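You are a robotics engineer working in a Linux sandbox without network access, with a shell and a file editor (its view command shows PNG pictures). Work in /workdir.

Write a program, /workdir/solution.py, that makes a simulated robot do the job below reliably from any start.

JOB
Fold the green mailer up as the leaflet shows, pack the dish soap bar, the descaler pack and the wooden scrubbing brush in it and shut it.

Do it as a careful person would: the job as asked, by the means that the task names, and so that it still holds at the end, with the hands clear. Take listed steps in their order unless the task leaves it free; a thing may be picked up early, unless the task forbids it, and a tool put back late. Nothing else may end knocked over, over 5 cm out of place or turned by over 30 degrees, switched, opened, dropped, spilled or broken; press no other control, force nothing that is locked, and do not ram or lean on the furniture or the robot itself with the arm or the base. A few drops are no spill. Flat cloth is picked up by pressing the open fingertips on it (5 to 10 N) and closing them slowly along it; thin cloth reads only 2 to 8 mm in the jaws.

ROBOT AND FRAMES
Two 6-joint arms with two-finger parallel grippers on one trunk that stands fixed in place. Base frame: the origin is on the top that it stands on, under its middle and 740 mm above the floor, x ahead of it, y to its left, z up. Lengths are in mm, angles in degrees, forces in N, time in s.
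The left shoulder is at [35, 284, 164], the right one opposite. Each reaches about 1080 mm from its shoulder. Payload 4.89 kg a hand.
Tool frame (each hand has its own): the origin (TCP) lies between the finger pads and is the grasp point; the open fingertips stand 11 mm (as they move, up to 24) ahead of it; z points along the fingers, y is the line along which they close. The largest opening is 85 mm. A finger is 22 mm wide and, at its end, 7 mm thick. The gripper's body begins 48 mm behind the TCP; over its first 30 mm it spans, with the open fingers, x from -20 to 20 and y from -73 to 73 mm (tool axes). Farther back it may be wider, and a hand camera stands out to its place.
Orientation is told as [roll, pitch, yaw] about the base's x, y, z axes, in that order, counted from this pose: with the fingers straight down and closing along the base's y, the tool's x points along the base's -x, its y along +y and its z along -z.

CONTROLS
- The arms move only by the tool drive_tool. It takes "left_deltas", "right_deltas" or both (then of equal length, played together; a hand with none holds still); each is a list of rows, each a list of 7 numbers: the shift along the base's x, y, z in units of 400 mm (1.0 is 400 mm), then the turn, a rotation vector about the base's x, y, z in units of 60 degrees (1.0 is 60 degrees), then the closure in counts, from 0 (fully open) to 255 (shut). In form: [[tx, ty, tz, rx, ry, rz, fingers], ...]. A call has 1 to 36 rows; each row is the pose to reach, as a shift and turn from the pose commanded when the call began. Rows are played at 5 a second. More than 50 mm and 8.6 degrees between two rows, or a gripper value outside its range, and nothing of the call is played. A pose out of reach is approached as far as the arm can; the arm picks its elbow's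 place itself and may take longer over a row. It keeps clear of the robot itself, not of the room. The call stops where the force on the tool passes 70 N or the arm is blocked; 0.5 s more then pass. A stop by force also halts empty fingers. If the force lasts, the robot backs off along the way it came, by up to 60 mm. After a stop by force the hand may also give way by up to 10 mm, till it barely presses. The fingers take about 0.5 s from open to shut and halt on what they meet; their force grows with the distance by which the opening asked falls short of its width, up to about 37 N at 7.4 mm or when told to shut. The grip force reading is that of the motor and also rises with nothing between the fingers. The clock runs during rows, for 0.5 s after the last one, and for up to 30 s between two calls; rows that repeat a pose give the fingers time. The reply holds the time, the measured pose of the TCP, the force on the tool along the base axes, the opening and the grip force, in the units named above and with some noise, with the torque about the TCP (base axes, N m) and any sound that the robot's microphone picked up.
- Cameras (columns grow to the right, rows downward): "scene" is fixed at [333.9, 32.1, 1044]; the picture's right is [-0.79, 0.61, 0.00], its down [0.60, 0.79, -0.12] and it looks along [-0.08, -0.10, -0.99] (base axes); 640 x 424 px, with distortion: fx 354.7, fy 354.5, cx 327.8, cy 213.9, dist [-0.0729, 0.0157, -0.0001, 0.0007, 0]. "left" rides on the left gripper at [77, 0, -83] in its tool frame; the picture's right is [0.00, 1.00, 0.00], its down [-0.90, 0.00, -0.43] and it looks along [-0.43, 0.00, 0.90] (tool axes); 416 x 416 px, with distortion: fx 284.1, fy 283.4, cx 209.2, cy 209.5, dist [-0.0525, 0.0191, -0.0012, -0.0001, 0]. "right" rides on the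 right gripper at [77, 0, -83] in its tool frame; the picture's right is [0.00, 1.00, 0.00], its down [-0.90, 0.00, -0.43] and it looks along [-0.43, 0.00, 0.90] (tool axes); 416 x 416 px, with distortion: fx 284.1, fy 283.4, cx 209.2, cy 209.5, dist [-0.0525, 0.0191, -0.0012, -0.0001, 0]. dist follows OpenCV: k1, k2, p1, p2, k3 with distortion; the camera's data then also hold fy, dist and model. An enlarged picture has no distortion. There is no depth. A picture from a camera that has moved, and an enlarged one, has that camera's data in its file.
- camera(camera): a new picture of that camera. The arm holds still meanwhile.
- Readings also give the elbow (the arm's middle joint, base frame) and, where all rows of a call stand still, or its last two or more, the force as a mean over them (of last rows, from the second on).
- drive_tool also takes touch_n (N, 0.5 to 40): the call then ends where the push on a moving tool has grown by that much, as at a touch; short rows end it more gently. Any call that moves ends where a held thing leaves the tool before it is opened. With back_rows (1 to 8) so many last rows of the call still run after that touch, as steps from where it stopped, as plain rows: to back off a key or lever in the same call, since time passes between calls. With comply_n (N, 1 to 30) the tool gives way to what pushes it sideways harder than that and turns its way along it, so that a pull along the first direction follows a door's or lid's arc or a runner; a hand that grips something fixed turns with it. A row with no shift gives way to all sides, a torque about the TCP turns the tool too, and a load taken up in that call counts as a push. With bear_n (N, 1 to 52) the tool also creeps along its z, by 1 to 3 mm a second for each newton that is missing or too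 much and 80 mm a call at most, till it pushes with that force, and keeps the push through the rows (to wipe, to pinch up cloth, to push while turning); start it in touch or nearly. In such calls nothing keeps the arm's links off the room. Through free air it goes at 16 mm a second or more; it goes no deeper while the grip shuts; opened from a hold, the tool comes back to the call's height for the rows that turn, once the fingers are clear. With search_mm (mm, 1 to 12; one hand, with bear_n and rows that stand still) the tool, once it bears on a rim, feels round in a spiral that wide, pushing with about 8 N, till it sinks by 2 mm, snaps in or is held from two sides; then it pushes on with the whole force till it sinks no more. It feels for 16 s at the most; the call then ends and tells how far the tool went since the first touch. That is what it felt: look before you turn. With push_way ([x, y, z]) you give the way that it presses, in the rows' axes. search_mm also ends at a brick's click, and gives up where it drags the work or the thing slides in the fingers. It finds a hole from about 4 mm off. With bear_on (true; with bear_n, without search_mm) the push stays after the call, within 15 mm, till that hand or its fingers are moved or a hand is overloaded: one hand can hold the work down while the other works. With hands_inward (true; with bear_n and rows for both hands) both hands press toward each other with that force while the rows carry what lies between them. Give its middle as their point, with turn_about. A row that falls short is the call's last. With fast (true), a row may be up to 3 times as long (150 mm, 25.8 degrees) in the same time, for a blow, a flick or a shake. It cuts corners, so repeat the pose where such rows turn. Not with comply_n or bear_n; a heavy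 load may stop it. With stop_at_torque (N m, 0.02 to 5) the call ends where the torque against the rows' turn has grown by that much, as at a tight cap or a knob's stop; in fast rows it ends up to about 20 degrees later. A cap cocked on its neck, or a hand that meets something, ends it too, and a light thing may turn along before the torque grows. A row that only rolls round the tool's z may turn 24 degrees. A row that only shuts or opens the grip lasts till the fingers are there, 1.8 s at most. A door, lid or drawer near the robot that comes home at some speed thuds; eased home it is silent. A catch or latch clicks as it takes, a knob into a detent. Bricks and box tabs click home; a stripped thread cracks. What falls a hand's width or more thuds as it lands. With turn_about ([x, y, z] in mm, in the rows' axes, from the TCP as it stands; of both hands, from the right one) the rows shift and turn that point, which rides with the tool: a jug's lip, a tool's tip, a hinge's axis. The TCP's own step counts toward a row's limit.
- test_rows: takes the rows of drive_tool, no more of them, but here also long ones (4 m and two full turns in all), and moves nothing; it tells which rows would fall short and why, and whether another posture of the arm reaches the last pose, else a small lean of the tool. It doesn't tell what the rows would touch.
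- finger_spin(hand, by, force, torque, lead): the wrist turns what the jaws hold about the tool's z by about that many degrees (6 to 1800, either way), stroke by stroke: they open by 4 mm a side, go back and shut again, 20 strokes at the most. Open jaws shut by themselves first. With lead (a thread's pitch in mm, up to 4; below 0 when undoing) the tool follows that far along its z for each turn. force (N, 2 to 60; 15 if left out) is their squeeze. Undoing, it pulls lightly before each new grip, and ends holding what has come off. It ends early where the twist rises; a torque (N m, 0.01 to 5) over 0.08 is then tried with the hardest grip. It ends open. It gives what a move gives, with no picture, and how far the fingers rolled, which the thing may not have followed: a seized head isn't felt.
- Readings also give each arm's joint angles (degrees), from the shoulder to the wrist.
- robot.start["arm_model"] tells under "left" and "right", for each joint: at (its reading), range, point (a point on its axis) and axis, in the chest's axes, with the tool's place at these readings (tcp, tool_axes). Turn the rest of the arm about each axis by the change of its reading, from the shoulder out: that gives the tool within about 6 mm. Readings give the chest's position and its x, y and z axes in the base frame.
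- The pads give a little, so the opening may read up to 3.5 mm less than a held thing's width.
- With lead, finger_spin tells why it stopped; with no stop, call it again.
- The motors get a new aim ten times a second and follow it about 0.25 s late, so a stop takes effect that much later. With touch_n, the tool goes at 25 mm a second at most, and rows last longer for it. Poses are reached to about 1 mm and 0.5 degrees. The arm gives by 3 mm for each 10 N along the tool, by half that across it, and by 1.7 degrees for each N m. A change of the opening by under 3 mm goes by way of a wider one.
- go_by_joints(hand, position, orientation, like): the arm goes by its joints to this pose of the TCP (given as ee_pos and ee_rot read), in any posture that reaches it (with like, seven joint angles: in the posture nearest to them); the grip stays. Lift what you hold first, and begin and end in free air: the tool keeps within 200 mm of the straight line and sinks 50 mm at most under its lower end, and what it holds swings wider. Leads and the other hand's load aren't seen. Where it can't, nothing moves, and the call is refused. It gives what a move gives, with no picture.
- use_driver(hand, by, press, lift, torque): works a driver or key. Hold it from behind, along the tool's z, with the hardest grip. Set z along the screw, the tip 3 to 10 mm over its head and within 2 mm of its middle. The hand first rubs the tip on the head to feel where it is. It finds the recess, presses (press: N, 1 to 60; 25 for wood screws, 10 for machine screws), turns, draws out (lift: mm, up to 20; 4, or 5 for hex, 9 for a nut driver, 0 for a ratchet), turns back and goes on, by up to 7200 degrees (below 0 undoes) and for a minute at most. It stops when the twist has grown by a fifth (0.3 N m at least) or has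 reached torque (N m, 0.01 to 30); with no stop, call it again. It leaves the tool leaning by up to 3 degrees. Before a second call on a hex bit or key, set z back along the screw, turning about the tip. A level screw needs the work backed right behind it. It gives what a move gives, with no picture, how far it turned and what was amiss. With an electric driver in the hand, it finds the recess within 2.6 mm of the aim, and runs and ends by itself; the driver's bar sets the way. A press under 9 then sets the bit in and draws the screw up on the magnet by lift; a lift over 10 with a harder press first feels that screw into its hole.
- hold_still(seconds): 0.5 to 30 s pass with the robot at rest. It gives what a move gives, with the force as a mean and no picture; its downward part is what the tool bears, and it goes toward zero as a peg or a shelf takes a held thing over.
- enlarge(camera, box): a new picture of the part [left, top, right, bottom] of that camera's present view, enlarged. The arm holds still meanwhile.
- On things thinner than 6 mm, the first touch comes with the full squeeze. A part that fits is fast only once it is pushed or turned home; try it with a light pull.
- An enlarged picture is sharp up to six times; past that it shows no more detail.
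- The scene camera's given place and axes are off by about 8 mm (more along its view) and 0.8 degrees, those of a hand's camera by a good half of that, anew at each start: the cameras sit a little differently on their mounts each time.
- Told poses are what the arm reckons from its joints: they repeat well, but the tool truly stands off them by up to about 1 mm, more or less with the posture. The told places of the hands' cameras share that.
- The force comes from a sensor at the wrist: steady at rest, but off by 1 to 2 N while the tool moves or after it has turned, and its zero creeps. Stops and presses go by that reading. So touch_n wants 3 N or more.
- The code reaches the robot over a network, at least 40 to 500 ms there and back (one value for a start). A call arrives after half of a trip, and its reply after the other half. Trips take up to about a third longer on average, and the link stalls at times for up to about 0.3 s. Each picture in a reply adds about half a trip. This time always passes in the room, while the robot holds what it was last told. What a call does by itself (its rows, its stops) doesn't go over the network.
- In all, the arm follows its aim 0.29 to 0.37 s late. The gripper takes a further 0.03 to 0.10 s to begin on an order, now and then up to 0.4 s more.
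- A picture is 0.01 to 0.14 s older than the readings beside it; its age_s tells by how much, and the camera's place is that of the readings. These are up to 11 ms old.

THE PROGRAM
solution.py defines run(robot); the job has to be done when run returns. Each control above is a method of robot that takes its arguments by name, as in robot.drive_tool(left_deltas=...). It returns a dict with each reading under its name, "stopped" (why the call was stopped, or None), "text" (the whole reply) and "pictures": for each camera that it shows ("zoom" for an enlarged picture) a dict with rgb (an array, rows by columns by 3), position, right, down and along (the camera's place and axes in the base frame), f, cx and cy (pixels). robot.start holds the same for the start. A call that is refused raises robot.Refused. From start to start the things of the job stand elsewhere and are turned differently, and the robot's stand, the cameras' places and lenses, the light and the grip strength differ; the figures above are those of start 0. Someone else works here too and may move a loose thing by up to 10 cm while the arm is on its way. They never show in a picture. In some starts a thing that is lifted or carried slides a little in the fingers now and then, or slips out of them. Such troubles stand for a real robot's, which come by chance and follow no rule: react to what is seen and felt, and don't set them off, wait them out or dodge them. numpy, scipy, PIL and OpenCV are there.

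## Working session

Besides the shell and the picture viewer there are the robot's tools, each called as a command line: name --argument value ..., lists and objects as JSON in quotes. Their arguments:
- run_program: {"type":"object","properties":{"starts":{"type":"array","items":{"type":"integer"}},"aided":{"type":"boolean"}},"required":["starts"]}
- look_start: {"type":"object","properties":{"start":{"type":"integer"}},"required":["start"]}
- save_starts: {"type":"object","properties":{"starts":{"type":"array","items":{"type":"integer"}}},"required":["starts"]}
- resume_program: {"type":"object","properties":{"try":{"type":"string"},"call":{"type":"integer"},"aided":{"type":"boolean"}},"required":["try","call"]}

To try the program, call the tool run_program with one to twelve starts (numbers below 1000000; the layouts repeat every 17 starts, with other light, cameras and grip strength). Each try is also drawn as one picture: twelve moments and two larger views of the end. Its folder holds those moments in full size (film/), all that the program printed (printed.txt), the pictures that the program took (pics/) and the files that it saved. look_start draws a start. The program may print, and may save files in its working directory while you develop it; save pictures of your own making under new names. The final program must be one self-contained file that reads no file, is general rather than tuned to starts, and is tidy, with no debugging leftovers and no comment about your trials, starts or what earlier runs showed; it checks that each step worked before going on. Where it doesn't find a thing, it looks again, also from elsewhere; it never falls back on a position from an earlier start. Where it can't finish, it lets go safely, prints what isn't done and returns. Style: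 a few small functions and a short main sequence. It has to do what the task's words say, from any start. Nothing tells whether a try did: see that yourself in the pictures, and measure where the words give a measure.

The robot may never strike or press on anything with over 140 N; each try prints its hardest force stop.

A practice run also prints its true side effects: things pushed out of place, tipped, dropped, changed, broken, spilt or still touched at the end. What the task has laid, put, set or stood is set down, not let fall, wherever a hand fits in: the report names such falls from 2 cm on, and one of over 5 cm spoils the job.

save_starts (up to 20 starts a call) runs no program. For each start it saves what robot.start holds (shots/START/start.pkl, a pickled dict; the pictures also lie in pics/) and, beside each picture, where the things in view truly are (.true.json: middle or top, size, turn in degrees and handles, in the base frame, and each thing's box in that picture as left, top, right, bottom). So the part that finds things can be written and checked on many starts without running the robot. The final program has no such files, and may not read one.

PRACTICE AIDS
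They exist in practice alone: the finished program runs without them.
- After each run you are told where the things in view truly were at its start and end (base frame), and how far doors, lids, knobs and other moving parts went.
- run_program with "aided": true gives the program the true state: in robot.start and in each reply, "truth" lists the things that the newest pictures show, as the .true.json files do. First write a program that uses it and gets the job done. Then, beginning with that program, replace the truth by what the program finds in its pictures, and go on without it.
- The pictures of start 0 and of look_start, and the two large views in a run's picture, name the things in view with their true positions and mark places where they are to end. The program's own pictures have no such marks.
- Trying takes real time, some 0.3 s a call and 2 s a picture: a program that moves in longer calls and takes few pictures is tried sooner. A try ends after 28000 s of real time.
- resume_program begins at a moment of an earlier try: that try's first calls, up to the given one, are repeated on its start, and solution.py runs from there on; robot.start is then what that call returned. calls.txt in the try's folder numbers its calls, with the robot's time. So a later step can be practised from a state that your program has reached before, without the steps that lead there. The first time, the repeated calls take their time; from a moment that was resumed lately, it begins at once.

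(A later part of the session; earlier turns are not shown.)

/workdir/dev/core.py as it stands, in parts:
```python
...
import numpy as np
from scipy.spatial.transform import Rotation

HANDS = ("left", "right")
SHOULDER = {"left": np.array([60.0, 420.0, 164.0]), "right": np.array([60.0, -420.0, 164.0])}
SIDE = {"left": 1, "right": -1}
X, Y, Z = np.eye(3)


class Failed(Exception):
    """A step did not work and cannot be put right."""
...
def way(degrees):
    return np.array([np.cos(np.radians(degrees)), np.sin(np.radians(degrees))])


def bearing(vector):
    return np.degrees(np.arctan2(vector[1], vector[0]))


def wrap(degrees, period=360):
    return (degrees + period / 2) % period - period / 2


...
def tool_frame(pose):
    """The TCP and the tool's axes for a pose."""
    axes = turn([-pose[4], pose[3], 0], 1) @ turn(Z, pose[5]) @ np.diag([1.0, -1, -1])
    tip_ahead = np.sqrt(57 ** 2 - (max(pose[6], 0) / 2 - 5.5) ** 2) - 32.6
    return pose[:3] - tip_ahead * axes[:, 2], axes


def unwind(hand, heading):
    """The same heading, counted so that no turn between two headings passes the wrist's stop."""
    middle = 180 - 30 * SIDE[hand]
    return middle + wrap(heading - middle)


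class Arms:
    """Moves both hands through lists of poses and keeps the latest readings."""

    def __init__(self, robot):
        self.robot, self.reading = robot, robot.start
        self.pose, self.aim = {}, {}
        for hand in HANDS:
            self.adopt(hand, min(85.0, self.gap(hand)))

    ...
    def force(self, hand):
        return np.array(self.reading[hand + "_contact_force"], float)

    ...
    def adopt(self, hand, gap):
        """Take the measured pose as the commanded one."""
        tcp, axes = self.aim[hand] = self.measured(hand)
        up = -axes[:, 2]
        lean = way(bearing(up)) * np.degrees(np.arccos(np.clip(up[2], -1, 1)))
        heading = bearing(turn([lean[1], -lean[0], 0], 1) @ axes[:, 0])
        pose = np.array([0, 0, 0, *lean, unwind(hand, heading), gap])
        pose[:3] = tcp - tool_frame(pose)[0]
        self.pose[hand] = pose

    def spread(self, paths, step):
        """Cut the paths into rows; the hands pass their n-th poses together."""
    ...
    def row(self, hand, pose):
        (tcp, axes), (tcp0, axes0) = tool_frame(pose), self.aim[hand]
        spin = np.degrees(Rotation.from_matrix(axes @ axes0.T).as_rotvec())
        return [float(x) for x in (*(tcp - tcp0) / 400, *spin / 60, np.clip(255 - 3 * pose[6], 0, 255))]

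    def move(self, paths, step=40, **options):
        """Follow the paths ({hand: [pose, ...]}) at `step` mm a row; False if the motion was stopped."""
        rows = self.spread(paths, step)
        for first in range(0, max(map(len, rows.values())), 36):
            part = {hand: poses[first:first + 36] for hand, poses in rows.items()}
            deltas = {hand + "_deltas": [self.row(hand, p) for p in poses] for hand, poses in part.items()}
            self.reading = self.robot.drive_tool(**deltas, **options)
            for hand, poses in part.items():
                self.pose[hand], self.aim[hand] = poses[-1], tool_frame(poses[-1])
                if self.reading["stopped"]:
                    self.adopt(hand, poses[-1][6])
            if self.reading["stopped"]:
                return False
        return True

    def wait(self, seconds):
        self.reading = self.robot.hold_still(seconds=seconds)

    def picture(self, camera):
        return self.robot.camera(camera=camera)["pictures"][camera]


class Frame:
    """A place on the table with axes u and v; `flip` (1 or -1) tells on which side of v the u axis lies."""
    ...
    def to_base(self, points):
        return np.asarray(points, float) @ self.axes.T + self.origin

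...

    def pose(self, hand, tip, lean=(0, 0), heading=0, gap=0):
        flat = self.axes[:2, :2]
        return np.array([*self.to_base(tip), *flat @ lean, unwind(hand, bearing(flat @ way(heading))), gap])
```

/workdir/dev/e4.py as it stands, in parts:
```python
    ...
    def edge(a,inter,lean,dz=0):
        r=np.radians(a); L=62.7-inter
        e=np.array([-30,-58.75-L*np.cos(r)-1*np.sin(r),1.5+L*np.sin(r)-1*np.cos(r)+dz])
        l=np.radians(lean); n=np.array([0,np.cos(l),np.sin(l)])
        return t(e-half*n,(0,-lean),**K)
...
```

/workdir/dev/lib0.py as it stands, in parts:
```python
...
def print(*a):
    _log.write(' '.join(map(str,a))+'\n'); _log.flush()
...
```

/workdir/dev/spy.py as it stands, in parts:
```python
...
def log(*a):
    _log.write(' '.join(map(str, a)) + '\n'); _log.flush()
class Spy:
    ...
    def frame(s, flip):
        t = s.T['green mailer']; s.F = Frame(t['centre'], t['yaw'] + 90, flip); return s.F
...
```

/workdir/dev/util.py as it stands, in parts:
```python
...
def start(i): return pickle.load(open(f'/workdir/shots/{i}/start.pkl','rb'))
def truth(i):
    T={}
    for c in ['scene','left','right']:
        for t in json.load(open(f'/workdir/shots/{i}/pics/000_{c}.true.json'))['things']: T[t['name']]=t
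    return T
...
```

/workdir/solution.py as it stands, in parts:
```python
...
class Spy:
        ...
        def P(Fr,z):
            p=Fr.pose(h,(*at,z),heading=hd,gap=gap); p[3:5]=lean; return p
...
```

```bash
cd /workdir
cd dev && python - <<'E'
s=open('core.py').read()
s=s.replace("from scipy.spatial.transform","from scipy.spatial.distance import cdist\nfrom scipy.spatial.transform")
s=s.replace('''class Arms:''','''def arm_balls(hand, pose):
    """Balls [x, y, z, radius] that cover the arm's root, forearm and hand, and the wrist's room in degrees."""
    tcp, axes = tool_frame(pose)
    base, z = SHOULDER[hand], axes[:, 2]
    wrist = tcp - 242 * z
    swing = bearing(wrist - base) + SIDE[hand] * np.degrees(np.arcsin(134 / max(np.hypot(*(wrist - base)[:2]), 134)))
    out, side = np.append(way(swing), 0), np.append(way(swing - 90 * SIDE[hand]), 0)
    link = np.cross(side, z) * SIDE[hand]
    link /= np.linalg.norm(link)
    span = wrist - 100 * link - 134 * side - base
    length = np.linalg.norm(span)
    rise = np.arctan2(span[2], span @ out) + np.arccos(np.clip((425 ** 2 + length ** 2 - 392 ** 2) / (850 * length), -1, 1))
    elbow = base + 425 * (out * np.cos(rise) + Z * np.sin(rise))

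    def rod(a, b, radius, count=6):
        return np.c_[np.linspace(a, b, count), np.full(count, radius)]

    def tool(x, y, behind):
        return tcp + axes @ [x, y, -behind]

    root = [rod(base - 110 * Z, base + 20 * Z, 72), rod(base + 38 * side, base + 158 * side, 72),
            rod(base + 138 * side, elbow + 138 * side, 52, 10)]
    fingers = [rod(tool(0, s * (pose[6] / 2 + 4), -12), tool(0, s * 60, 68), 13) for s in (-1, 1)]
    end = [rod(base + span - 13 * side, wrist - 100 * link, 45), rod(wrist - 100 * link, wrist + 10 * link, 42),
           rod(wrist - 20 * z, tool(0, 0, 95), 40), rod(tool(-38, 0, 100), tool(80, 0, 98), 22), *fingers]
    room = 175 - np.degrees(np.arccos(np.clip(-link @ axes[:, 0], -1, 1)))
    return np.vstack(root), rod(elbow, base + span, 40, 10), np.vstack(end), min(room, length - 120, 810 - length)


def clearance(poses):
    """Roughly the least room in mm between the arms, their own roots and the mast at these poses."""
    def apart(a, b):
        return (cdist(a[:, :3], b[:, :3]) - a[:, 3:] - b[:, 3]).min()

    rooms, arms = [], []
    for hand, pose in poses.items():
        root, forearm, end, room = arm_balls(hand, pose)
        rooms += [room, apart(root, end) - 10, apart(np.vstack([forearm, end]), MAST)]
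        arms.append(np.vstack([root, forearm, end]))
    return min(rooms + [apart(*arms)] if len(arms) == 2 else rooms)


class Arms:''')
s=s.replace("X, Y, Z = np.eye(3)","X, Y, Z = np.eye(3)\nMAST = np.array([[0, 0, z, 22] for z in range(0, 900, 30)] + [[x, 0, z, 32] for x in (-50, -10, 30) for z in (30, 70)])")
a=s.index("    def move(self"); b=s.index("    def wait(")
s=s[:a]+'''    def move(self, paths, step=40, **options):
        """Follow the paths ({hand: [pose, ...]}) at `step` mm a row; False if the hands did not get there."""
        rows = self.spread(paths, step)
        while any(rows.values()):
            part = {hand: poses[:36] for hand, poses in rows.items()}
            deltas = {hand + "_deltas": [self.row(hand, p) for p in poses] for hand, poses in part.items()}
            self.reading = self.robot.drive_tool(**deltas, **options)
            stop = self.reading["stopped"] or ""
            short = [hand for hand in part if f"{hand} hand out of reach" in self.reading["text"]]
            for hand, poses in part.items():
                self.pose[hand], self.aim[hand] = poses[-1], tool_frame(poses[-1])
                if stop or hand in short:
                    self.adopt(hand, poses[-1][6])
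            parted = re.search(r"row (\\d+).*left the tool", stop)
            if short or stop and not parted:
                return False
            done = int(parted[1]) - 1 if parted else 36
            rows = {hand: poses[done:] for hand, poses in rows.items()}
        return True

'''+s[b:]
s="import re\n\n"+s
open('core.py','w').write(s)
E
cat > steps.py <<'E'


# The mailer in its own frame: u along the front wall, v from the floor's middle toward the lid.
CARD, HALF_V, WALL, LID, TUCK = 3.0, 58.75, 62.7, 114.5, 57.0
EAR_U, EAR, SIDE_U, OUTER, TOP, INNER = 95.0, 54.5, 98.0, 63.0, 7.0, 61.0


def raised(pose, height):
    return np.r_[pose[:2], max(pose[2], height), pose[3:]]


def with_gap(pose, gap):
    return np.r_[pose[:6], gap]


class Flap:
    """A flap that lies on the table, hinged at (u, v), pointing toward `out` degrees; worked by one hand."""

    def __init__(self, frame, hand, hinge, out, length, camera):
        self.frame, self.hand, self.length, self.camera = frame, hand, length, camera
        self.hinge, self.out = np.array([*hinge, CARD / 2]), np.append(way(out), 0)

    def point(self, angle, radius, under=0.0):
        cos, sin = way(angle)
        return self.hinge + self.out * (radius * cos + under * sin) + Z * (radius * sin - under * cos)

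    def push(self, angle, bite, gap=50, lean=5):
        """The outer finger's toe is on the flap's outer face, `bite` mm in from its edge."""
        cos, sin = way(lean)
        tip = self.point(angle, self.length - bite, CARD / 2) - gap / 2 * (self.out * cos - Z * sin)
        return self.frame.pose(self.hand, tip, lean * self.out[:2], self.camera, gap)

    def pinch(self, gap=0):
        return self.frame.pose(self.hand, self.point(90, self.length - 18), (0, 0), self.camera, gap)


class Job:
    def __init__(self, arms, frame):
        self.arms, self.frame = arms, frame
        self.near, self.far = HANDS[::-frame.flip]
        self.height = 110

    def fly(self, goals, above=15):
        """Bring the hands up, over and down to just above these poses."""
        arms = self.arms
        paths = {hand: [raised(arms.pose[hand], self.height), raised(goal, self.height), raised(goal, goal[2] + above)]
                 for hand, goal in goals.items()}
        if not arms.move(paths):
            raise Failed("a hand could not get to its place")

    def pressing(self, hand, spot, toward, lean=25, gap=0, camera=0):
        """The pose in which the fingertips rest on the card at `spot`, the wrist leaning `toward` degrees."""
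        cos, sin = way(lean)
        tip = [*(spot - 11 * cos * way(toward)), CARD + 11 * sin]
        return self.frame.pose(hand, tip, lean * way(toward), toward + camera, gap)

    def take_places(self, holder, hold, worker, start):
        self.fly({holder: hold, worker: start}, 10)
        before = self.arms.force(holder)[2]
        self.arms.move({holder: [hold - np.r_[0, 0, 15, 0, 0, 0, 0]], worker: [start]}, step=7)
        if self.arms.force(holder)[2] - before < 20:
            raise Failed("the mailer could not be held down")

    def lift_edge(self, flap):
        """Stand a flat flap up by the friction of a finger pad on its edge."""
        arms, hand = self.arms, flap.hand
        arms.move({hand: [flap.push(0, 8)]}, step=4)
        arms.move({hand: [flap.push(a, 8) for a in (2, 4, 7, 10, 14, 19, 25)]})
        arms.move({hand: [flap.push(a, 8 + (a - 25) / 12, 50 - (a - 25) * 0.43, 5 - (a - 25) / 13) for a in range(34, 91, 8)]})

    def grip(self, flap):
        self.arms.move({flap.hand: [flap.push(90, 18, 22, 0), flap.push(90, 18, 12, 0), flap.pinch(6), flap.pinch(), flap.pinch()]})

    def first_flap(self, hinge_v, out, length, spots_v):
        """The roomiest way to hold the blank and raise this flap where the blank lies."""
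        plans = []
        for u, camera, v, toward, lean, back in product((0, -45, 45), (180, 0), spots_v, range(-30, 100, 30), (25, 35), (0, 180)):
            flap = Flap(self.frame, self.near, (u, hinge_v), out, length, camera)
            hold = self.pressing(self.far, (u, v), toward, lean, camera=back)
            sweep = flap.push(0, -8), flap.push(145 if out < 0 else 90, 13, 22, 0)
            plans.append((min(40, *(clearance({self.far: hold, self.near: p}) for p in sweep)), flap, hold))
            if plans[-1][0] == 40:
                break
        return max(plans, key=lambda plan: plan[0])[1:]

    def slide(self, flap, frames):
        """Slide the mailer by a standing flap through these frames."""
        path = []
        for flap.frame in frames:
            path.append(flap.pinch())
        self.arms.move({flap.hand: path}, step=15)
        self.frame = frames[-1]

    def let_go(self, hand, gap=30):
        pose = with_gap(self.arms.pose[hand], gap)
        self.arms.move({hand: [pose, raised(pose, self.height)]})

    def front_wall(self):
        arms = self.arms
        flap, hold = self.first_flap(-HALF_V, -90, WALL, (45,))
        self.take_places(self.far, hold, self.near, flap.push(0, -8))
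        self.lift_edge(flap)
        over = [flap.push(a, 13, 22, 0) for a in range(90, 146, 11)]
        arms.move({self.near: over})
        arms.wait(8)
        arms.move({self.near: over[::-1] + [flap.push(a, 13, 22, 0) for a in (80, 70)]})
        self.grip(flap)
        arms.move({self.far: [raised(arms.pose[self.far], 150), self.parked(self.far)]})
        return flap

    def parked(self, hand):
        return np.array([330, SIDE[hand] * (150 if hand == self.far else 400), 260, 0, 0, 180, 50])

    def back_wall(self):
        arms, hand = self.arms, self.near
        tuck = Flap(self.frame, hand, (20, HALF_V + WALL + LID), 90, TUCK, 180)
        self.take_places(self.far, self.pressing(self.far, (20, 20), 0), hand, tuck.push(0, -8))
        self.lift_edge(tuck)
        self.grip(tuck)
        hold = self.pressing(self.far, (125, -25), -15, 35, 40, 180)
        self.fly({self.far: hold}, 10)
        arms.move({self.far: [hold - np.r_[0, 0, 15, 0, 0, 0, 0]]}, step=7)
        wall = Flap(self.frame, hand, (20, HALF_V), 90, WALL + LID, 180)

        def carry(angle):
            stretch = 2.5 * max(0, 1 - angle / 70)
            lean = -max(0, angle - 100) * 0.5
            tip = wall.point(angle, wall.length + stretch) + (TUCK - 18) * np.array([0, *way(90 - lean)])
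            return self.frame.pose(hand, tip, (0, lean), 180)

        for a in range(0, 140, 24):
            arms.move({hand: [carry(b) for b in range(a + 4, a + 25, 4)]})
        arms.picture("scene")
        arms.wait(8)
        arms.move({hand: [carry(b) for b in range(140, 79, -5)]})
        self.height = 250
        self.let_go(hand, 60)
E
sed -i 's/^import re$/import re\nfrom itertools import product/' core.py
cat > e8.py <<'E'
def run(robot):
    robot=Spy(robot); A=robot.arms=Arms(robot)
    flip=1 if robot.T['green mailer']['centre'][1]<0 else -1
    J=Job(A,robot.frame(flip))
    def look():
        want=J.frame; A.picture('scene'); J.frame=robot.frame(flip); log('want',want.origin,want.v_heading-90)
    x=float(np.clip(J.frame.origin[0]+45,225,275))
    robot.J=J
    flap=J.front_wall()
    J.slide(flap,[Frame((x,-185),170,1)]); J.let_go(J.near); look()
    J.back_wall(); look()
    A.move({J.far:[raised(A.pose[J.far],150),J.parked(J.far)]})
    flap=Flap(J.frame,J.near,(-35,-HALF_V),-90,WALL,180)
    J.fly({J.near:flap.pinch(40)},0); A.move({J.near:[flap.pinch(),flap.pinch()]})
    J.slide(flap,[Frame((x,-168),195,1),Frame((x,-150),220,1)]); J.let_go(J.near); look()
    A.move({J.near:[np.r_[x+60,-150,300,25,0,180,50]]}); A.picture(J.near); look()
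E
cat > mock.py <<'E'
import sys,os,pickle,numpy as np
from scipy.spatial.transform import Rotation as Rot
sys.path.insert(0,'/workdir/dev'); import kin,util
os.chdir('/tmp'); S={}; exec(compile(open('/workdir/solution.py').read(),'sol','exec'),S)
D=np.diag([-1.,1,-1])
class Mock:
    Refused=RuntimeError
    def __init__(s,st):
        s.start=st; s.t=0; s.worst={}
        s.P={h:(np.array(st[h+'_ee_pos']),Rot.from_euler('xyz',st[h+'_ee_rot'],degrees=True).as_matrix()@D,85) for h in ('left','right')}; s.q={}
    def read(s):
        r={'stopped':None,'text':'','time':s.t,'pictures':{c:None for c in('scene','left','right','zoom')}}
        for h,(p,R,g) in s.P.items():
            z=(p+(np.sqrt(57**2-(g/2-5.5)**2)-32.6)*R[:,2])[2]-11*abs(R[2,0])
            r.update({h+'_ee_pos':p,h+'_ee_rot':Rot.from_matrix(R@D).as_euler('xyz',degrees=True),h+'_finger_gap':g,h+'_grasp_force':0,h+'_ft_torque':np.zeros(3),h+'_contact_force':np.array([0,0,2.7*max(0,3-z)])})
        return r
    def pose(s,h):
        p,R,g=s.P[h]; up=-R[:,2]; lean=S['way'](S['bearing'](up))*np.degrees(np.arccos(np.clip(up[2],-1,1)))
        q=np.array([0,0,0,*lean,S['bearing'](S['turn']([lean[1],-lean[0],0],1)@R[:,0]),g]); q[:3]=p-S['tool_frame'](q)[0]; return q
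    def drive_tool(s,**kw):
        f=sys._getframe(2); names=[]
        while f and f.f_code.co_name!='<module>':
            if f.f_code.co_name not in('move','call'): names.append(f'{f.f_code.co_name}:{f.f_lineno}')
            f=f.f_back
        tag='<'.join(names[:3]); H=[h for h in s.P if h+'_deltas' in kw]; P0=dict(s.P); n=len(kw[H[0]+'_deltas']); s.t+=n*.2+.8
        for i in range(n):
            for h in H:
                r=np.array(kw[h+'_deltas'][i]); p=P0[h][0]+400*r[:3]; R=Rot.from_rotvec(np.radians(60*r[3:6])).as_matrix()@P0[h][1]
                if np.linalg.norm(p-s.P[h][0])>50 or np.degrees(Rot.from_matrix(R@s.P[h][1].T).magnitude())>8.6: s.note(tag,-99,'STEP')
                s.P[h]=(p,R,85-r[6]/3); a=kin.ik(h,p,R)
                if a is None: s.note(tag,-99,h+' noik'); continue
                q=a[0]; m=np.minimum(q-kin.LO,kin.HI-q); s.note(tag,m.min()+10,f'{h} joint{m.argmin()} {q[m.argmin()]:.0f}')
                if h in s.q and abs(q-s.q[h]).max()>30: s.note(tag,-98,f'{h} jump{abs(q-s.q[h]).argmax()}')
                s.q[h]=q
            B={h:S['arm_balls'](h,s.pose(h)) for h in s.P}
            ap=lambda a,b:(S['cdist'](a[:,:3],b[:,:3])-a[:,3:]-b[:,3]).min()
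            for h in H: s.note(tag,ap(B[h][0],B[h][2])-10,h+' self'); s.note(tag,ap(np.vstack(B[h][1:3]),S['MAST']),h+' mast')
            s.note(tag,ap(*[np.vstack(B[h][:3]) for h in B]),'arms')
        return s.read()
    def note(s,tag,v,why):
        if v<s.worst.get(tag,(15,))[0]: s.worst[tag]=(round(v),why)
    def hold_still(s,seconds): s.t+=seconds; return s.read()
    def camera(s,**k): return s.read()
    enlarge=camera
_fr=S['Spy'].frame
S['Spy'].frame=lambda s,flip: s.__dict__['J'].frame if 'J' in s.__dict__ else _fr(s,flip)
if __name__=='__main__':
  for i in sys.argv[1:]:
    if i.isdigit():
        st=util.start(int(i)); st['truth']=list(util.truth(int(i)).values())
    else: st=pickle.load(open('/workdir/'+i,'rb'))
    m=Mock(st); S['run'](m); print(i,f't={m.t:.0f}',m.worst)
E
cat core.py steps.py spy.py e8.py > ../solution.py; time python mock.py 0 1 3 4 5 6 7 8 9 10 11 12 13 14 16
```

```text
0 t=100 {'fly:229<take_places:239<front_wall:282': (1, 'arms'), 'front_wall:285<run:367': (-6, 'arms'), 'front_wall:287<run:367': (-6, 'arms'), 'front_wall:289<run:367': (-23, 'arms')}
1 t=99 {'front_wall:285<run:367': (-6, 'arms'), 'front_wall:287<run:367': (-6, 'arms'), 'front_wall:289<run:367': (11, 'arms')}
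3 t=98 {'front_wall:285<run:367': (-6, 'arms'), 'front_wall:287<run:367': (-6, 'arms'), 'front_wall:289<run:367': (-25, 'arms')}
4 t=101 {'fly:229<take_places:239<front_wall:282': (6, 'left mast'), 'take_places:241<front_wall:282<run:367': (6, 'left mast'), 'front_wall:285<run:367': (-6, 'arms'), 'front_wall:287<run:367': (-6, 'arms'), 'front_wall:289<run:367': (9, 'left mast')}
5 t=100 {'fly:229<take_places:239<front_wall:282': (7, 'left mast'), 'take_places:241<front_wall:282<run:367': (7, 'left mast'), 'front_wall:285<run:367': (-6, 'arms'), 'front_wall:287<run:367': (-6, 'arms'), 'front_wall:289<run:367': (-3, 'arms')}
6 t=100 {'fly:229<take_places:239<front_wall:282': (-7, 'left mast'), 'take_places:241<front_wall:282<run:367': (-7, 'left mast'), 'front_wall:285<run:367': (-3, 'arms'), 'front_wall:287<run:367': (-3, 'arms'), 'front_wall:289<run:367': (-18, 'arms')}
7 t=101 {'take_places:241<front_wall:282<run:367': (5, 'arms'), 'lift_edge:248<front_wall:283<run:367': (4, 'arms'), 'lift_edge:249<front_wall:283<run:367': (3, 'arms'), 'lift_edge:250<front_wall:283<run:367': (-4, 'arms'), 'front_wall:285<run:367': (-12, 'arms'), 'front_wall:287<run:367': (-12, 'arms'), 'grip:253<front_wall:288<run:367': (-4, 'arms'), 'front_wall:289<run:367': (-32, 'arms')}
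8 t=101 {'fly:229<take_places:239<front_wall:282': (-8, 'arms'), 'front_wall:285<run:367': (-6, 'arms'), 'front_wall:287<run:367': (-6, 'arms'), 'front_wall:289<run:367': (2, 'arms')}
9 t=99 {'fly:229<take_places:239<front_wall:282': (2, 'arms'), 'take_places:241<front_wall:282<run:367': (-6, 'arms'), 'lift_edge:248<front_wall:283<run:367': (-6, 'arms'), 'lift_edge:249<front_wall:283<run:367': (-6, 'arms'), 'lift_edge:250<front_wall:283<run:367': (-7, 'arms'), 'front_wall:285<run:367': (-9, 'arms'), 'front_wall:287<run:367': (-9, 'arms'), 'grip:253<front_wall:288<run:367': (-7, 'arms'), 'front_wall:289<run:367': (-32, 'arms')}
10 t=98 {'front_wall:285<run:367': (-6, 'arms'), 'front_wall:287<run:367': (-6, 'arms'), 'front_wall:289<run:367': (-4, 'arms')}
11 t=100 {'fly:229<take_places:239<front_wall:282': (9, 'left mast'), 'take_places:241<front_wall:282<run:367': (9, 'left mast'), 'front_wall:285<run:367': (-3, 'arms'), 'front_wall:287<run:367': (-3, 'arms'), 'front_wall:289<run:367': (-3, 'arms')}
12 t=99 {'front_wall:285<run:367': (-6, 'arms'), 'front_wall:287<run:367': (-6, 'arms'), 'front_wall:289<run:367': (11, 'arms')}
13 t=98 {'front_wall:285<run:367': (-6, 'arms'), 'front_wall:287<run:367': (-6, 'arms'), 'front_wall:289<run:367': (11, 'arms')}
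14 t=101 {'front_wall:285<run:367': (-6, 'arms'), 'front_wall:287<run:367': (-6, 'arms'), 'front_wall:289<run:367': (11, 'arms')}
16 t=100 {'front_wall:285<run:367': (-6, 'arms'), 'front_wall:287<run:367': (-6, 'arms'), 'front_wall:289<run:367': (11, 'arms')}
real	0m8.243s
user	0m8.209s
sys	0m0.099s
```

```bash
cd /workdir/dev && python - <<'E'
s=open('core.py').read()
s=s.replace('''    fingers = [rod(tool(0, s * (pose[6] / 2 + 4), -12), tool(0, s * 60, 68), 13) for s in (-1, 1)]
''','''    fingers = [rod(tool(0, s * (pose[6] / 2 + 15), 28), tool(0, s * y, behind), 13, 4)
               for s in (-1, 1) for y, behind in ((pose[6] / 2, -12), (58, 70))]
''')
open('core.py','w').write(s)
s=open('steps.py').read()
a=s.index("        plans = []"); b=s.index("    def slide")
s=s[:a]+'''        plans = []
        for lean, u, (worker, holder), camera, v, toward, back in product(
                (25, 35), (0, 45, -45), (HANDS, HANDS[::-1]), (180, 0), spots_v, range(0, 181, 30), (0, 180)):
            flap = Flap(self.frame, worker, (u, hinge_v), out, length, camera)
            hold = self.pressing(holder, (u, v), -np.sign(out) * toward, lean, camera=back)
            sweep = flap.push(0, -8), flap.push(145 if out < 0 else 90, 13, 22, 0)
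            plans.append((min(clearance({holder: hold, worker: p}) for p in sweep), flap, holder, hold))
            if plans[-1][0] > 28:
                break
        return max(plans, key=lambda plan: plan[0])[1:]

'''+s[b:]
a=s.index("    def front_wall"); b=s.index("    def back_wall")
s=s[:a]+'''    def front_wall(self):
        arms = self.arms
        flap, holder, hold = self.first_flap(-HALF_V, -90, WALL, (90,))
        self.take_places(holder, hold, flap.hand, flap.push(0, -8))
        self.lift_edge(flap)
        over = [flap.push(a, 13, 22, 0) for a in range(90, 146, 11)]
        arms.move({flap.hand: over})
        arms.wait(8)
        arms.move({flap.hand: over[::-1] + [flap.push(a, 13, 22, 0) for a in (80, 70)]})
        self.grip(flap)
        self.park(holder)
        return flap

    def park(self, hand):
        pose = self.arms.pose[hand]
        self.arms.move({hand: [raised(pose, 80) + np.r_[pose[3:5], np.zeros(5)], np.array([380, SIDE[hand] * (200 if hand == self.far else 480), 260, 0, 0, 180, 50])]})

'''+s[b:]
s=s.replace("(0, 45, -45)","(30, -30, 65, -65)")
open('steps.py','w').write(s)
s=open('e8.py').read()
s=s.replace("J.let_go(J.near); look()\n    J.back","J.let_go(flap.hand); look()\n    J.back").replace("A.move({J.far:[raised(A.pose[J.far],150),J.parked(J.far)]})","J.park(J.far)")
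open('e8.py','w').write(s)
E
cat core.py steps.py spy.py e8.py > ../solution.py; time python mock.py 0 1 3 4 5 6 7 8 9 10 11 12 13 14 16
```

```text
0 t=97 {'fly:230<take_places:240<back_wall:301': (13, 'right self')}
1 t=100 {'park:296<front_wall:291<run:370': (3, 'arms'), 'fly:230<take_places:240<back_wall:301': (13, 'right self')}
3 t=97 {'fly:230<take_places:240<back_wall:301': (13, 'right self')}
4 t=100 {'park:296<front_wall:291<run:370': (-99, 'right noik'), 'slide:274<run:371': (-4, 'arms'), 'fly:230<take_places:240<back_wall:301': (-13, 'right self')}
5 t=97 {'park:296<front_wall:291<run:370': (13, 'arms'), 'fly:230<take_places:240<back_wall:301': (13, 'right self')}
6 t=100 {'park:296<front_wall:291<run:370': (-99, 'right noik'), 'fly:230<take_places:240<back_wall:301': (-13, 'right self')}
7 t=97 {'fly:230<take_places:240<back_wall:301': (13, 'right self')}
8 t=100 {'park:296<front_wall:291<run:370': (3, 'arms'), 'fly:230<take_places:240<back_wall:301': (13, 'right self')}
9 t=99 {'park:296<front_wall:291<run:370': (-99, 'right noik'), 'fly:230<take_places:240<back_wall:301': (-13, 'right self')}
10 t=99 {'fly:230<take_places:240<back_wall:301': (13, 'right self')}
11 t=99 {'park:296<front_wall:291<run:370': (-11, 'right self'), 'fly:230<take_places:240<back_wall:301': (-13, 'right self')}
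12 t=98 {'park:296<front_wall:291<run:370': (-14, 'arms'), 'slide:274<run:371': (5, 'arms'), 'fly:230<take_places:240<back_wall:301': (6, 'right self')}
13 t=100 {'park:296<front_wall:291<run:370': (-11, 'arms'), 'fly:230<take_places:240<back_wall:301': (13, 'right self')}
14 t=99 {'fly:230<take_places:240<front_wall:284': (-18, 'arms'), 'park:296<front_wall:291<run:370': (-21, 'arms'), 'fly:230<take_places:240<back_wall:301': (13, 'right self')}
16 t=100 {'park:296<front_wall:291<run:370': (7, 'right self'), 'fly:230<take_places:240<back_wall:301': (13, 'right self')}
real	0m13.903s
user	0m14.014s
sys	0m0.060s
```

```bash
cd /workdir/dev && python - <<'E'
s=open('core.py').read()
a=s.index("def unwind"); b=s.index("def arm_balls")
s=s[:a]+'''def arm_swing(hand, pose):
    """The direction in which the arm points for a pose."""
    tcp, axes = tool_frame(pose)
    reach = (tcp - 242 * axes[:, 2] - SHOULDER[hand])[:2]
    return bearing(reach) + SIDE[hand] * np.degrees(np.arcsin(134 / max(np.hypot(*reach), 134)))


def unwound(hand, pose):
    """The same pose with its heading counted from the wrist's stop, so that no turn passes the stop."""
    pose = np.array(pose, float)
    stop = arm_swing(hand, pose)
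    pose[5] = stop + (pose[5] - stop) % 360
    return pose


'''+s[b:]
s=s.replace("    swing = bearing(wrist - base) + SIDE[hand] * np.degrees(np.arcsin(134 / max(np.hypot(*(wrist - base)[:2]), 134)))\n","    swing = arm_swing(hand, pose)\n")
s=s.replace("*lean, unwind(hand, heading), gap])","*lean, heading, gap])").replace("        self.pose[hand] = pose\n","        self.pose[hand] = unwound(hand, pose)\n")
s=s.replace("np.array([*self.to_base(tip), *flat @ lean, unwind(hand, bearing(flat @ way(heading))), gap])","unwound(hand, [*self.to_base(tip), *flat @ lean, bearing(flat @ way(heading)), gap])")
s=s.replace("min(room, length - 120","min(3 * room, length - 120")
s=s.replace('''class Arms:''','''def detour(starts, ends):
    """One pose for each hand to pass on the shortest way that keeps the arms clear of the robot."""
    def stops(hand):
        middle = (starts[hand] + ends[hand]) / 2
        if np.array_equal(starts[hand], ends[hand]):
            return [middle]
        places = [(x, SIDE[hand] * y) for x, y in ((200, 120), (290, 170), (370, 260), (400, 450), (300, 0), (420, 80))]
        return [middle, starts[hand], ends[hand]] + [np.r_[place, middle[2] + 20, 0, 0, middle[5:]] for place in places]

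    def length(a, b):
        return [np.linalg.norm((b[hand] - a[hand]) * [1, 1, 1, 5, 5, 2, 0]) for hand in HANDS]

    def free(a, b, room):
        shares = np.linspace(0, 1, int(max(length(a, b)) / 25) + 2)
        return all(clearance({hand: a[hand] + s * (b[hand] - a[hand]) for hand in HANDS}) >= room for s in shares)

    vias = [dict(zip(HANDS, pair)) for pair in product(*map(stops, HANDS))]
    vias.sort(key=lambda via: np.linalg.norm(length(starts, via)) + np.linalg.norm(length(via, ends)))
    for room in (20, 5):
        room = min(room, clearance(starts) - 3, clearance(ends) - 3)
        for via in vias:
            if free(via, starts, room) and free(via, ends, room):
                return via
    raise Failed("the hands have no clear way to their places")


class Arms:''')
open('core.py','w').write(s)
s=open('steps.py').read()
a=s.index("        paths = {hand: [raised"); b=s.index("        if not arms.move(paths)")
s=s[:a]+'''        starts = {**arms.pose, **{hand: raised(arms.pose[hand], self.height) for hand in goals}}
        ends = {**arms.pose, **{hand: raised(goal, self.height) for hand, goal in goals.items()}}
        via = detour(starts, ends)
        paths = {hand: [starts[hand], via[hand], ends[hand], raised(goal, goal[2] + above)] for hand, goal in goals.items()}
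'''+s[b:]
a=s.index("    def park"); b=s.index("    def back_wall")
s=s[:a]+'''    def park(self, hand):
        pose = self.arms.pose[hand]
        self.arms.move({hand: [raised(pose, 20), raised(pose, 110) + np.r_[1.5 * pose[3:5], np.zeros(5)]]})
        self.fly({hand: np.array([380, SIDE[hand] * (200 if hand == self.far else 480), 260, 0, 0, 180, 50])}, 0)

'''+s[b:]
s=s.replace("for lean, u, (worker, holder), camera, v, toward, back in product(\n                (25, 35), (30, -30, 65, -65), (HANDS, HANDS[::-1]), (180, 0)","for (worker, holder), lean, u, camera, v, toward, back in product(\n                ((self.near, self.far), (self.far, self.near)), (25, 35), (30, -30, 65, -65), (180, 0)")
open('steps.py','w').write(s)
E
cat core.py steps.py spy.py e8.py > ../solution.py; time python mock.py 0 1 3 4 5 6 7 8 9 10 11 12 13 14 16
```

```text
0 t=103 {}
1 t=102 {}
3 t=102 {'park:333<front_wall:328<run:408': (2, 'right mast'), 'fly:267<park:334<front_wall:328': (2, 'right mast')}Traceback (most recent call last):
  File "/workdir/dev/mock.py", line 52, in <module>
    m=Mock(st); S['run'](m); print(i,f't={m.t:.0f}',m.worst)
                ~~~~~~~~^^^
  File "sol", line 408, in run
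  File "sol", line 328, in front_wall
  File "sol", line 334, in park
  File "sol", line 265, in fly
  File "sol", line 127, in detour
Failed: the hands have no clear way to their places

real	0m4.806s
user	0m4.903s
sys	0m0.063s
```

```bash
cd /workdir/dev && python - <<'E'
s=open('steps.py').read()
a=s.index("    def fly"); b=s.index("    def pressing")
s=s[:a]+'''    def fly(self, goals, above=10):
        """Bring the hands up, over and down to just above these poses."""
        def aloft(poses):
            rise = max(0, self.height - min(poses[hand][2] for hand in goals))
            return {**arms.pose, **{hand: raised(poses[hand], min(poses[hand][2] + rise, self.height + 60)) for hand in goals}}

        arms = self.arms
        starts, ends = aloft(arms.pose), aloft(goals)
        via = detour(starts, ends)
        paths = {hand: [starts[hand], via[hand], ends[hand], raised(goal, goal[2] + above)] for hand, goal in goals.items()}
        if not arms.move(paths):
            raise Failed("a hand could not get to its place")

    def fly_alone(self, hand, goal):
        """Bring one hand to a pose and the other out of its way."""
        other = HANDS[hand == "left"]
        self.fly({hand: goal, other: np.array([380, SIDE[other] * (200 if other == self.far else 480), 260, 0, 0, 180, 50])}, 0)

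'''+s[b:]
a=s.index("    def slide"); b=s.index("    def front_wall")
s=s[:a]+'''    def slide(self, goal):
        """Slide the mailer to the goal frame by its front wall."""
        arms, frames = self.arms, self.frame.toward(goal)
        plans = [(hand, [Flap(frame, hand, (u, -HALF_V), -90, WALL, camera).pinch() for frame in frames])
                 for hand, u, camera in product((self.near, self.far), (30, -30), (180, 0))]
        hand, path = max(plans, key=lambda plan: min(30, *(clearance({plan[0]: pose}) for pose in plan[1])))
        self.fly_alone(hand, with_gap(path[0], 44))
        arms.move({hand: [path[0]] * 3 + path + [path[-1], with_gap(path[-1], 30), with_gap(path[-1], 30)]}, step=15)
        self.frame = goal

'''+s[b:]
a=s.index("        self.grip(flap)\n        self.park"); b=s.index("    def back_wall")
s=s[:a]+"\n"+s[b:]
s=s.replace("        self.let_go(hand, 60)\n","        arms.move({hand: [with_gap(arms.pose[hand], 70)] * 2})\n").replace("> 28:","> 18:")
open('steps.py','w').write(s)
s=open('core.py').read()
s=s.replace('''    def pose(self, hand, tip''','''    def toward(self, goal):
        """Frames on the way from this one to the goal."""
        spin = wrap(goal.v_heading - self.v_heading)
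        return [Frame(self.origin + s * (goal.origin - self.origin), self.v_heading + s * spin, self.flip)
                for s in np.linspace(0, 1, int(abs(spin) / 5) + 2)]

    def pose(self, hand, tip''')
open('core.py','w').write(s)
E
cat > e8.py <<'E'
def run(robot):
    robot=Spy(robot); A=robot.arms=Arms(robot)
    flip=1 if robot.T['green mailer']['centre'][1]<0 else -1
    J=Job(A,robot.frame(flip))
    def look():
        want=J.frame; A.picture('scene'); J.frame=robot.frame(flip); log('want',want.origin,want.v_heading-90)
    x=float(np.clip(J.frame.origin[0]+45,225,275))
    robot.J=J
    J.front_wall()
    J.slide(Frame((x,-185),170,1)); look()
    J.back_wall(); look()
    J.slide(Frame((x,-150),220,1)); look()
    J.fly_alone(J.near,np.r_[x+60,-150,300,25,0,180,50]); A.picture(J.near); look()
E
cat core.py steps.py spy.py e8.py > ../solution.py; time python mock.py 0 1 3 4 5 6 7 8 9 10 11 12 13 14 16
```

```text
0 t=99 {'take_places:293<front_wall:333<run:412': (15, 'right joint2 159')}
1 t=97 {}
3 t=99 {}
4 t=103 {'fly:276<take_places:291<front_wall:333': (15, 'right joint2 159'), 'take_places:293<front_wall:333<run:412': (14, 'right joint2 160'), 'front_wall:336<run:412': (10, 'arms'), 'front_wall:338<run:412': (10, 'arms')}
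5 t=99 {}
6 t=100 {}
7 t=99 {}
8 t=97 {}
9 t=100 {}
10 t=96 {}
11 t=99 {}
12 t=97 {}
13 t=97 {}
14 t=98 {}
16 t=96 {}
real	0m15.555s
user	0m15.675s
sys	0m0.052s
```

run_program --starts '[16,7,4]' --aided true

```text
start 16: the program ran to its end; ended at 111 s after 36 calls; force stops 1, the hardest at 70 N; side effects: none; picture: runs/011_start16/film.png
truly, at the start (base frame, mm): green mailer middle [273.0, -128.0, 2.0], turned 81.0 degrees; dish soap bar middle [120.0, 227.0, 18.0], turned -86.0 degrees; green mailer inside top [269.0, -127.0, 3.0], turned 81.0 degrees; descaler pack middle [264.0, 228.0, 18.0], turned -91.0 degrees; wooden scrubbing brush middle [192.0, 227.0, 19.0], turned -92.0 degrees; green mailer right front ear middle [380.0, -22.0, 2.0], turned to -0.0 degrees (shut 90.0, open 0.0); green mailer front wall middle [362.0, -142.0, 2.0], turned to 0.0 degrees (shut 90.0, open 0.0); green mailer right outer wall middle [293.0, 1.0, 2.0], turned to -0.0 degrees (shut 90.0, open 0.0); green mailer right wall top middle [299.0, 35.0, 2.0], turned to 0.0 degrees (shut 90.0, open 0.0); green mailer right inner wall middle [304.0, 69.0, 2.0], turned to 0.0 degrees (shut 90.0, open 0.0); green mailer left front ear middle [342.0, -262.0, 2.0], turned to -0.0 degrees (shut 90.0, open 0.0)
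truly, at the end (base frame, mm): green mailer middle [275.0, -151.0, 2.0], turned 130.0 degrees; dish soap bar middle [120.0, 227.0, 18.0], turned -86.0 degrees; green mailer inside top [272.0, -153.0, 3.0], turned 130.0 degrees; descaler pack middle [264.0, 228.0, 18.0], turned -91.0 degrees; wooden scrubbing brush middle [192.0, 227.0, 19.0], turned -92.0 degrees; green mailer front wall middle [323.0, -110.0, 33.0], turned to 82.5 degrees (shut 90.0, open 0.0); green mailer left front ear middle [401.0, -204.0, 31.0], turned to -0.8 degrees (shut 90.0, open 0.0); green mailer right front ear middle [247.0, -17.0, 31.0], turned to -1.3 degrees (shut 90.0, open 0.0); green mailer left outer wall middle [358.0, -251.0, 2.0], turned to 0.1 degrees (shut 90.0, open 0.0); green mailer left wall top middle [380.0, -278.0, 2.0], turned to -0.1 degrees (shut 90.0, open 0.0); bread board middle [192.0, 227.0, 5.0], turned -89.0 degrees; green mailer back wall middle [205.0, -208.0, 2.0], turned to 0.0 degrees (shut 90.0, open 0.0); green mailer left back ear middle [283.0, -301.0, 2.0], turned to 0.4 degrees (shut 90.0, open 0.0); green mailer left inner wall middle [402.0, -304.0, 2.0], turned to -0.0 degrees (shut 90.0, open 0.0); green mailer right outer wall middle [192.0, -50.0, 2.0], turned to 0.3 degrees (shut 90.0, open 0.0); green mailer right wall top middle [170.0, -24.0, 2.0], turned to 0.1 degrees (shut 90.0, open 0.0)
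truly, parts that move: green mailer right front ear turns from 90 (shut) to 0 (open) degrees: -0 at the start, -6.7 to -0 on the way, -1.3 at the end; green mailer front wall turns from 90 (shut) to 0 (open) degrees: 0 at the start, 0 to 139.5 on the way, 82.5 at the end; green mailer right outer wall turns from 90 (shut) to 0 (open) degrees: -0 at the start, -0 to 0.9 on the way, 0.3 at the end; green mailer right wall top turns from 90 (shut) to 0 (open) degrees: 0 at the start, 0 to 0.1 on the way, 0.1 at the end; green mailer right inner wall turns from 90 (shut) to 0 (open) degrees: 0 at the start, 0 to 0 on the way, 0 at the end; green mailer left front ear turns from 90 (shut) to 0 (open) degrees: -0 at the start, -6.7 to -0 on the way, -0.8 at the end; green mailer back wall turns from 90 (shut) to 0 (open) degrees: -0 at the start, -0 to 5.6 on the way, 0 at the end; green mailer right back ear turns from 90 (shut) to 0 (open) degrees: 0 at the start, 0 to 1.3 on the way, 1.2 at the end

start 7: the program ran to its end; ended at 110 s after 36 calls; force stops 1, the hardest at 70 N; side effects: none; picture: runs/011_start7/film.png
truly, at the start (base frame, mm): green mailer middle [278.0, -245.0, 2.0], turned 114.0 degrees; dish soap bar middle [312.0, 215.0, 18.0], turned 50.0 degrees; green mailer inside top [275.0, -246.0, 3.0], turned 114.0 degrees; descaler pack middle [207.0, 314.0, 18.0], turned 45.0 degrees; wooden scrubbing brush middle [260.0, 264.0, 19.0], turned 44.0 degrees; green mailer left front ear middle [409.0, -319.0, 2.0], turned to -0.0 degrees (shut 90.0, open 0.0); green mailer front wall middle [361.0, -208.0, 2.0], turned to 0.0 degrees (shut 90.0, open 0.0); green mailer right front ear middle [310.0, -98.0, 2.0], turned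 to -0.0 degrees (shut 90.0, open 0.0); green mailer left outer wall middle [331.0, -364.0, 2.0], turned to -0.0 degrees (shut 90.0, open 0.0)
truly, at the end (base frame, mm): green mailer middle [274.0, -150.0, 2.0], turned 130.0 degrees; dish soap bar middle [312.0, 215.0, 18.0], turned 50.0 degrees; green mailer inside top [271.0, -152.0, 3.0], turned 130.0 degrees; green mailer front wall middle [322.0, -109.0, 33.0], turned to 83.1 degrees (shut 90.0, open 0.0); green mailer left front ear middle [400.0, -202.0, 31.0], turned to -0.8 degrees (shut 90.0, open 0.0); bread board middle [260.0, 264.0, 5.0], turned 47.0 degrees; green mailer right front ear middle [245.0, -16.0, 31.0], turned to -1.4 degrees (shut 90.0, open 0.0); green mailer left outer wall middle [358.0, -249.0, 2.0], turned to 0.1 degrees (shut 90.0, open 0.0); green mailer left wall top middle [380.0, -276.0, 2.0], turned to -0.1 degrees (shut 90.0, open 0.0); green mailer back wall middle [205.0, -208.0, 2.0], turned to -0.0 degrees (shut 90.0, open 0.0); green mailer left back ear middle [284.0, -300.0, 2.0], turned to 0.5 degrees (shut 90.0, open 0.0); green mailer left inner wall middle [402.0, -302.0, 2.0], turned to -0.0 degrees (shut 90.0, open 0.0); green mailer right outer wall middle [191.0, -50.0, 2.0], turned to 0.3 degrees (shut 90.0, open 0.0); green mailer right wall top middle [168.0, -23.0, 2.0], turned to 0.1 degrees (shut 90.0, open 0.0); green mailer right back ear middle [128.0, -114.0, 2.0], turned to 1.2 degrees (shut 90.0, open 0.0); green mailer lid middle [137.0, -265.0, 2.0], turned to 0.0 degrees (shut 90.0, open 0.0)
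truly, parts that move: green mailer left front ear turns from 90 (shut) to 0 (open) degrees: -0 at the start, -8.9 to -0 on the way, -0.8 at the end; green mailer front wall turns from 90 (shut) to 0 (open) degrees: 0 at the start, 0 to 140.6 on the way, 83.1 at the end; green mailer right front ear turns from 90 (shut) to 0 (open) degrees: -0 at the start, -8.9 to -0 on the way, -1.4 at the end; green mailer left outer wall turns from 90 (shut) to 0 (open) degrees: -0 at the start, -0 to 0.1 on the way, 0.1 at the end; green mailer right back ear turns from 90 (shut) to 0 (open) degrees: 0 at the start, 0 to 1.3 on the way, 1.2 at the end; green mailer back wall turns from 90 (shut) to 0 (open) degrees: -0 at the start, -0 to 4.7 on the way, -0 at the end; green mailer right lid wing turns from 90 (shut) to 0 (open) degrees: 0 at the start, 0 to 0.9 on the way, 0.9 at the end; green mailer lid turns from 90 (shut) to 0 (open) degrees: -0 at the start, -0 to 5 on the way, 0 at the end

start 4: the program crashed; ended at 8 s after 2 calls; force stops 0; side effects: none; picture: runs/011_start4/film.png
truly, at the start (base frame, mm): green mailer middle [96.0, -198.0, 2.0], turned 57.0 degrees; dish soap bar middle [207.0, 333.0, 18.0], turned -165.0 degrees; green mailer inside top [92.0, -195.0, 3.0], turned 57.0 degrees; descaler pack middle [237.0, 191.0, 18.0], turned -170.0 degrees; wooden scrubbing brush middle [222.0, 262.0, 19.0], turned -171.0 degrees
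truly, at the end (base frame, mm): green mailer middle [96.0, -198.0, 2.0], turned 57.0 degrees; dish soap bar middle [207.0, 333.0, 18.0], turned -165.0 degrees; green mailer inside top [92.0, -195.0, 3.0], turned 57.0 degrees; descaler pack middle [237.0, 191.0, 18.0], turned -170.0 degrees; wooden scrubbing brush middle [222.0, 262.0, 19.0], turned -171.0 degrees; green mailer back wall middle [20.0, -148.0, 2.0], turned to -0.0 degrees (shut 90.0, open 0.0); green mailer front wall middle [171.0, -247.0, 2.0], turned to 0.0 degrees (shut 90.0, open 0.0); green mailer lid middle [-55.0, -100.0, 2.0], turned to -0.0 degrees (shut 90.0, open 0.0); green mailer right front ear middle [236.0, -145.0, 2.0], turned to -0.0 degrees (shut 90.0, open 0.0); green mailer right back ear middle [87.0, -47.0, 2.0], turned to 0.0 degrees (shut 90.0, open 0.0); green mailer right lid wing middle [5.0, -7.0, 2.0], turned to 0.0 degrees (shut 90.0, open 0.0); green mailer right outer wall middle [167.0, -89.0, 2.0], turned to -0.0 degrees (shut 90.0, open 0.0); green mailer left back ear middle [-45.0, -250.0, 2.0], turned to 0.0 degrees (shut 90.0, open 0.0); green mailer left lid wing middle [-116.0, -192.0, 2.0], turned to 0.0 degrees (shut 90.0, open 0.0); green mailer right wall top middle [186.0, -59.0, 2.0], turned to 0.0 degrees (shut 90.0, open 0.0); green mailer tuck flap middle [-126.0, -53.0, 2.0], turned to -0.0 degrees (shut 90.0, open 0.0)
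truly, parts that move: green mailer back wall turns from 90 (shut) to 0 (open) degrees: -0 at the start, -0 to -0 on the way, -0 at the end; green mailer front wall turns from 90 (shut) to 0 (open) degrees: 0 at the start, 0 to 0 on the way, 0 at the end; green mailer right front ear turns from 90 (shut) to 0 (open) degrees: -0 at the start, -0 to -0 on the way, -0 at the end; green mailer lid turns from 90 (shut) to 0 (open) degrees: -0 at the start, -0 to -0 on the way, -0 at the end; green mailer right back ear turns from 90 (shut) to 0 (open) degrees: 0 at the start, 0 to 0 on the way, 0 at the end; green mailer right outer wall turns from 90 (shut) to 0 (open) degrees: -0 at the start, -0 to -0 on the way, -0 at the end; green mailer left back ear turns from 90 (shut) to 0 (open) degrees: 0 at the start, 0 to 0 on the way, 0 at the end; green mailer left front ear turns from 90 (shut) to 0 (open) degrees: -0 at the start, -0 to -0 on the way, -0 at the end
Traceback (most recent call last):
  File "solution.py", line 412, in run
    J.front_wall()
    ~~~~~~~~~~~~^^
  File "solution.py", line 333, in front_wall
    self.take_places(holder, hold, flap.hand, flap.push(0, -8))
    ~~~~~~~~~~~~~~~~^^^^^^^^^^^^^^^^^^^^^^^^^^^^^^^^^^^^^^^^^^^
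  File "solution.py", line 295, in take_places
    raise Failed("the mailer could not be held down")
<run_path>.Failed: the mailer could not be held down
```

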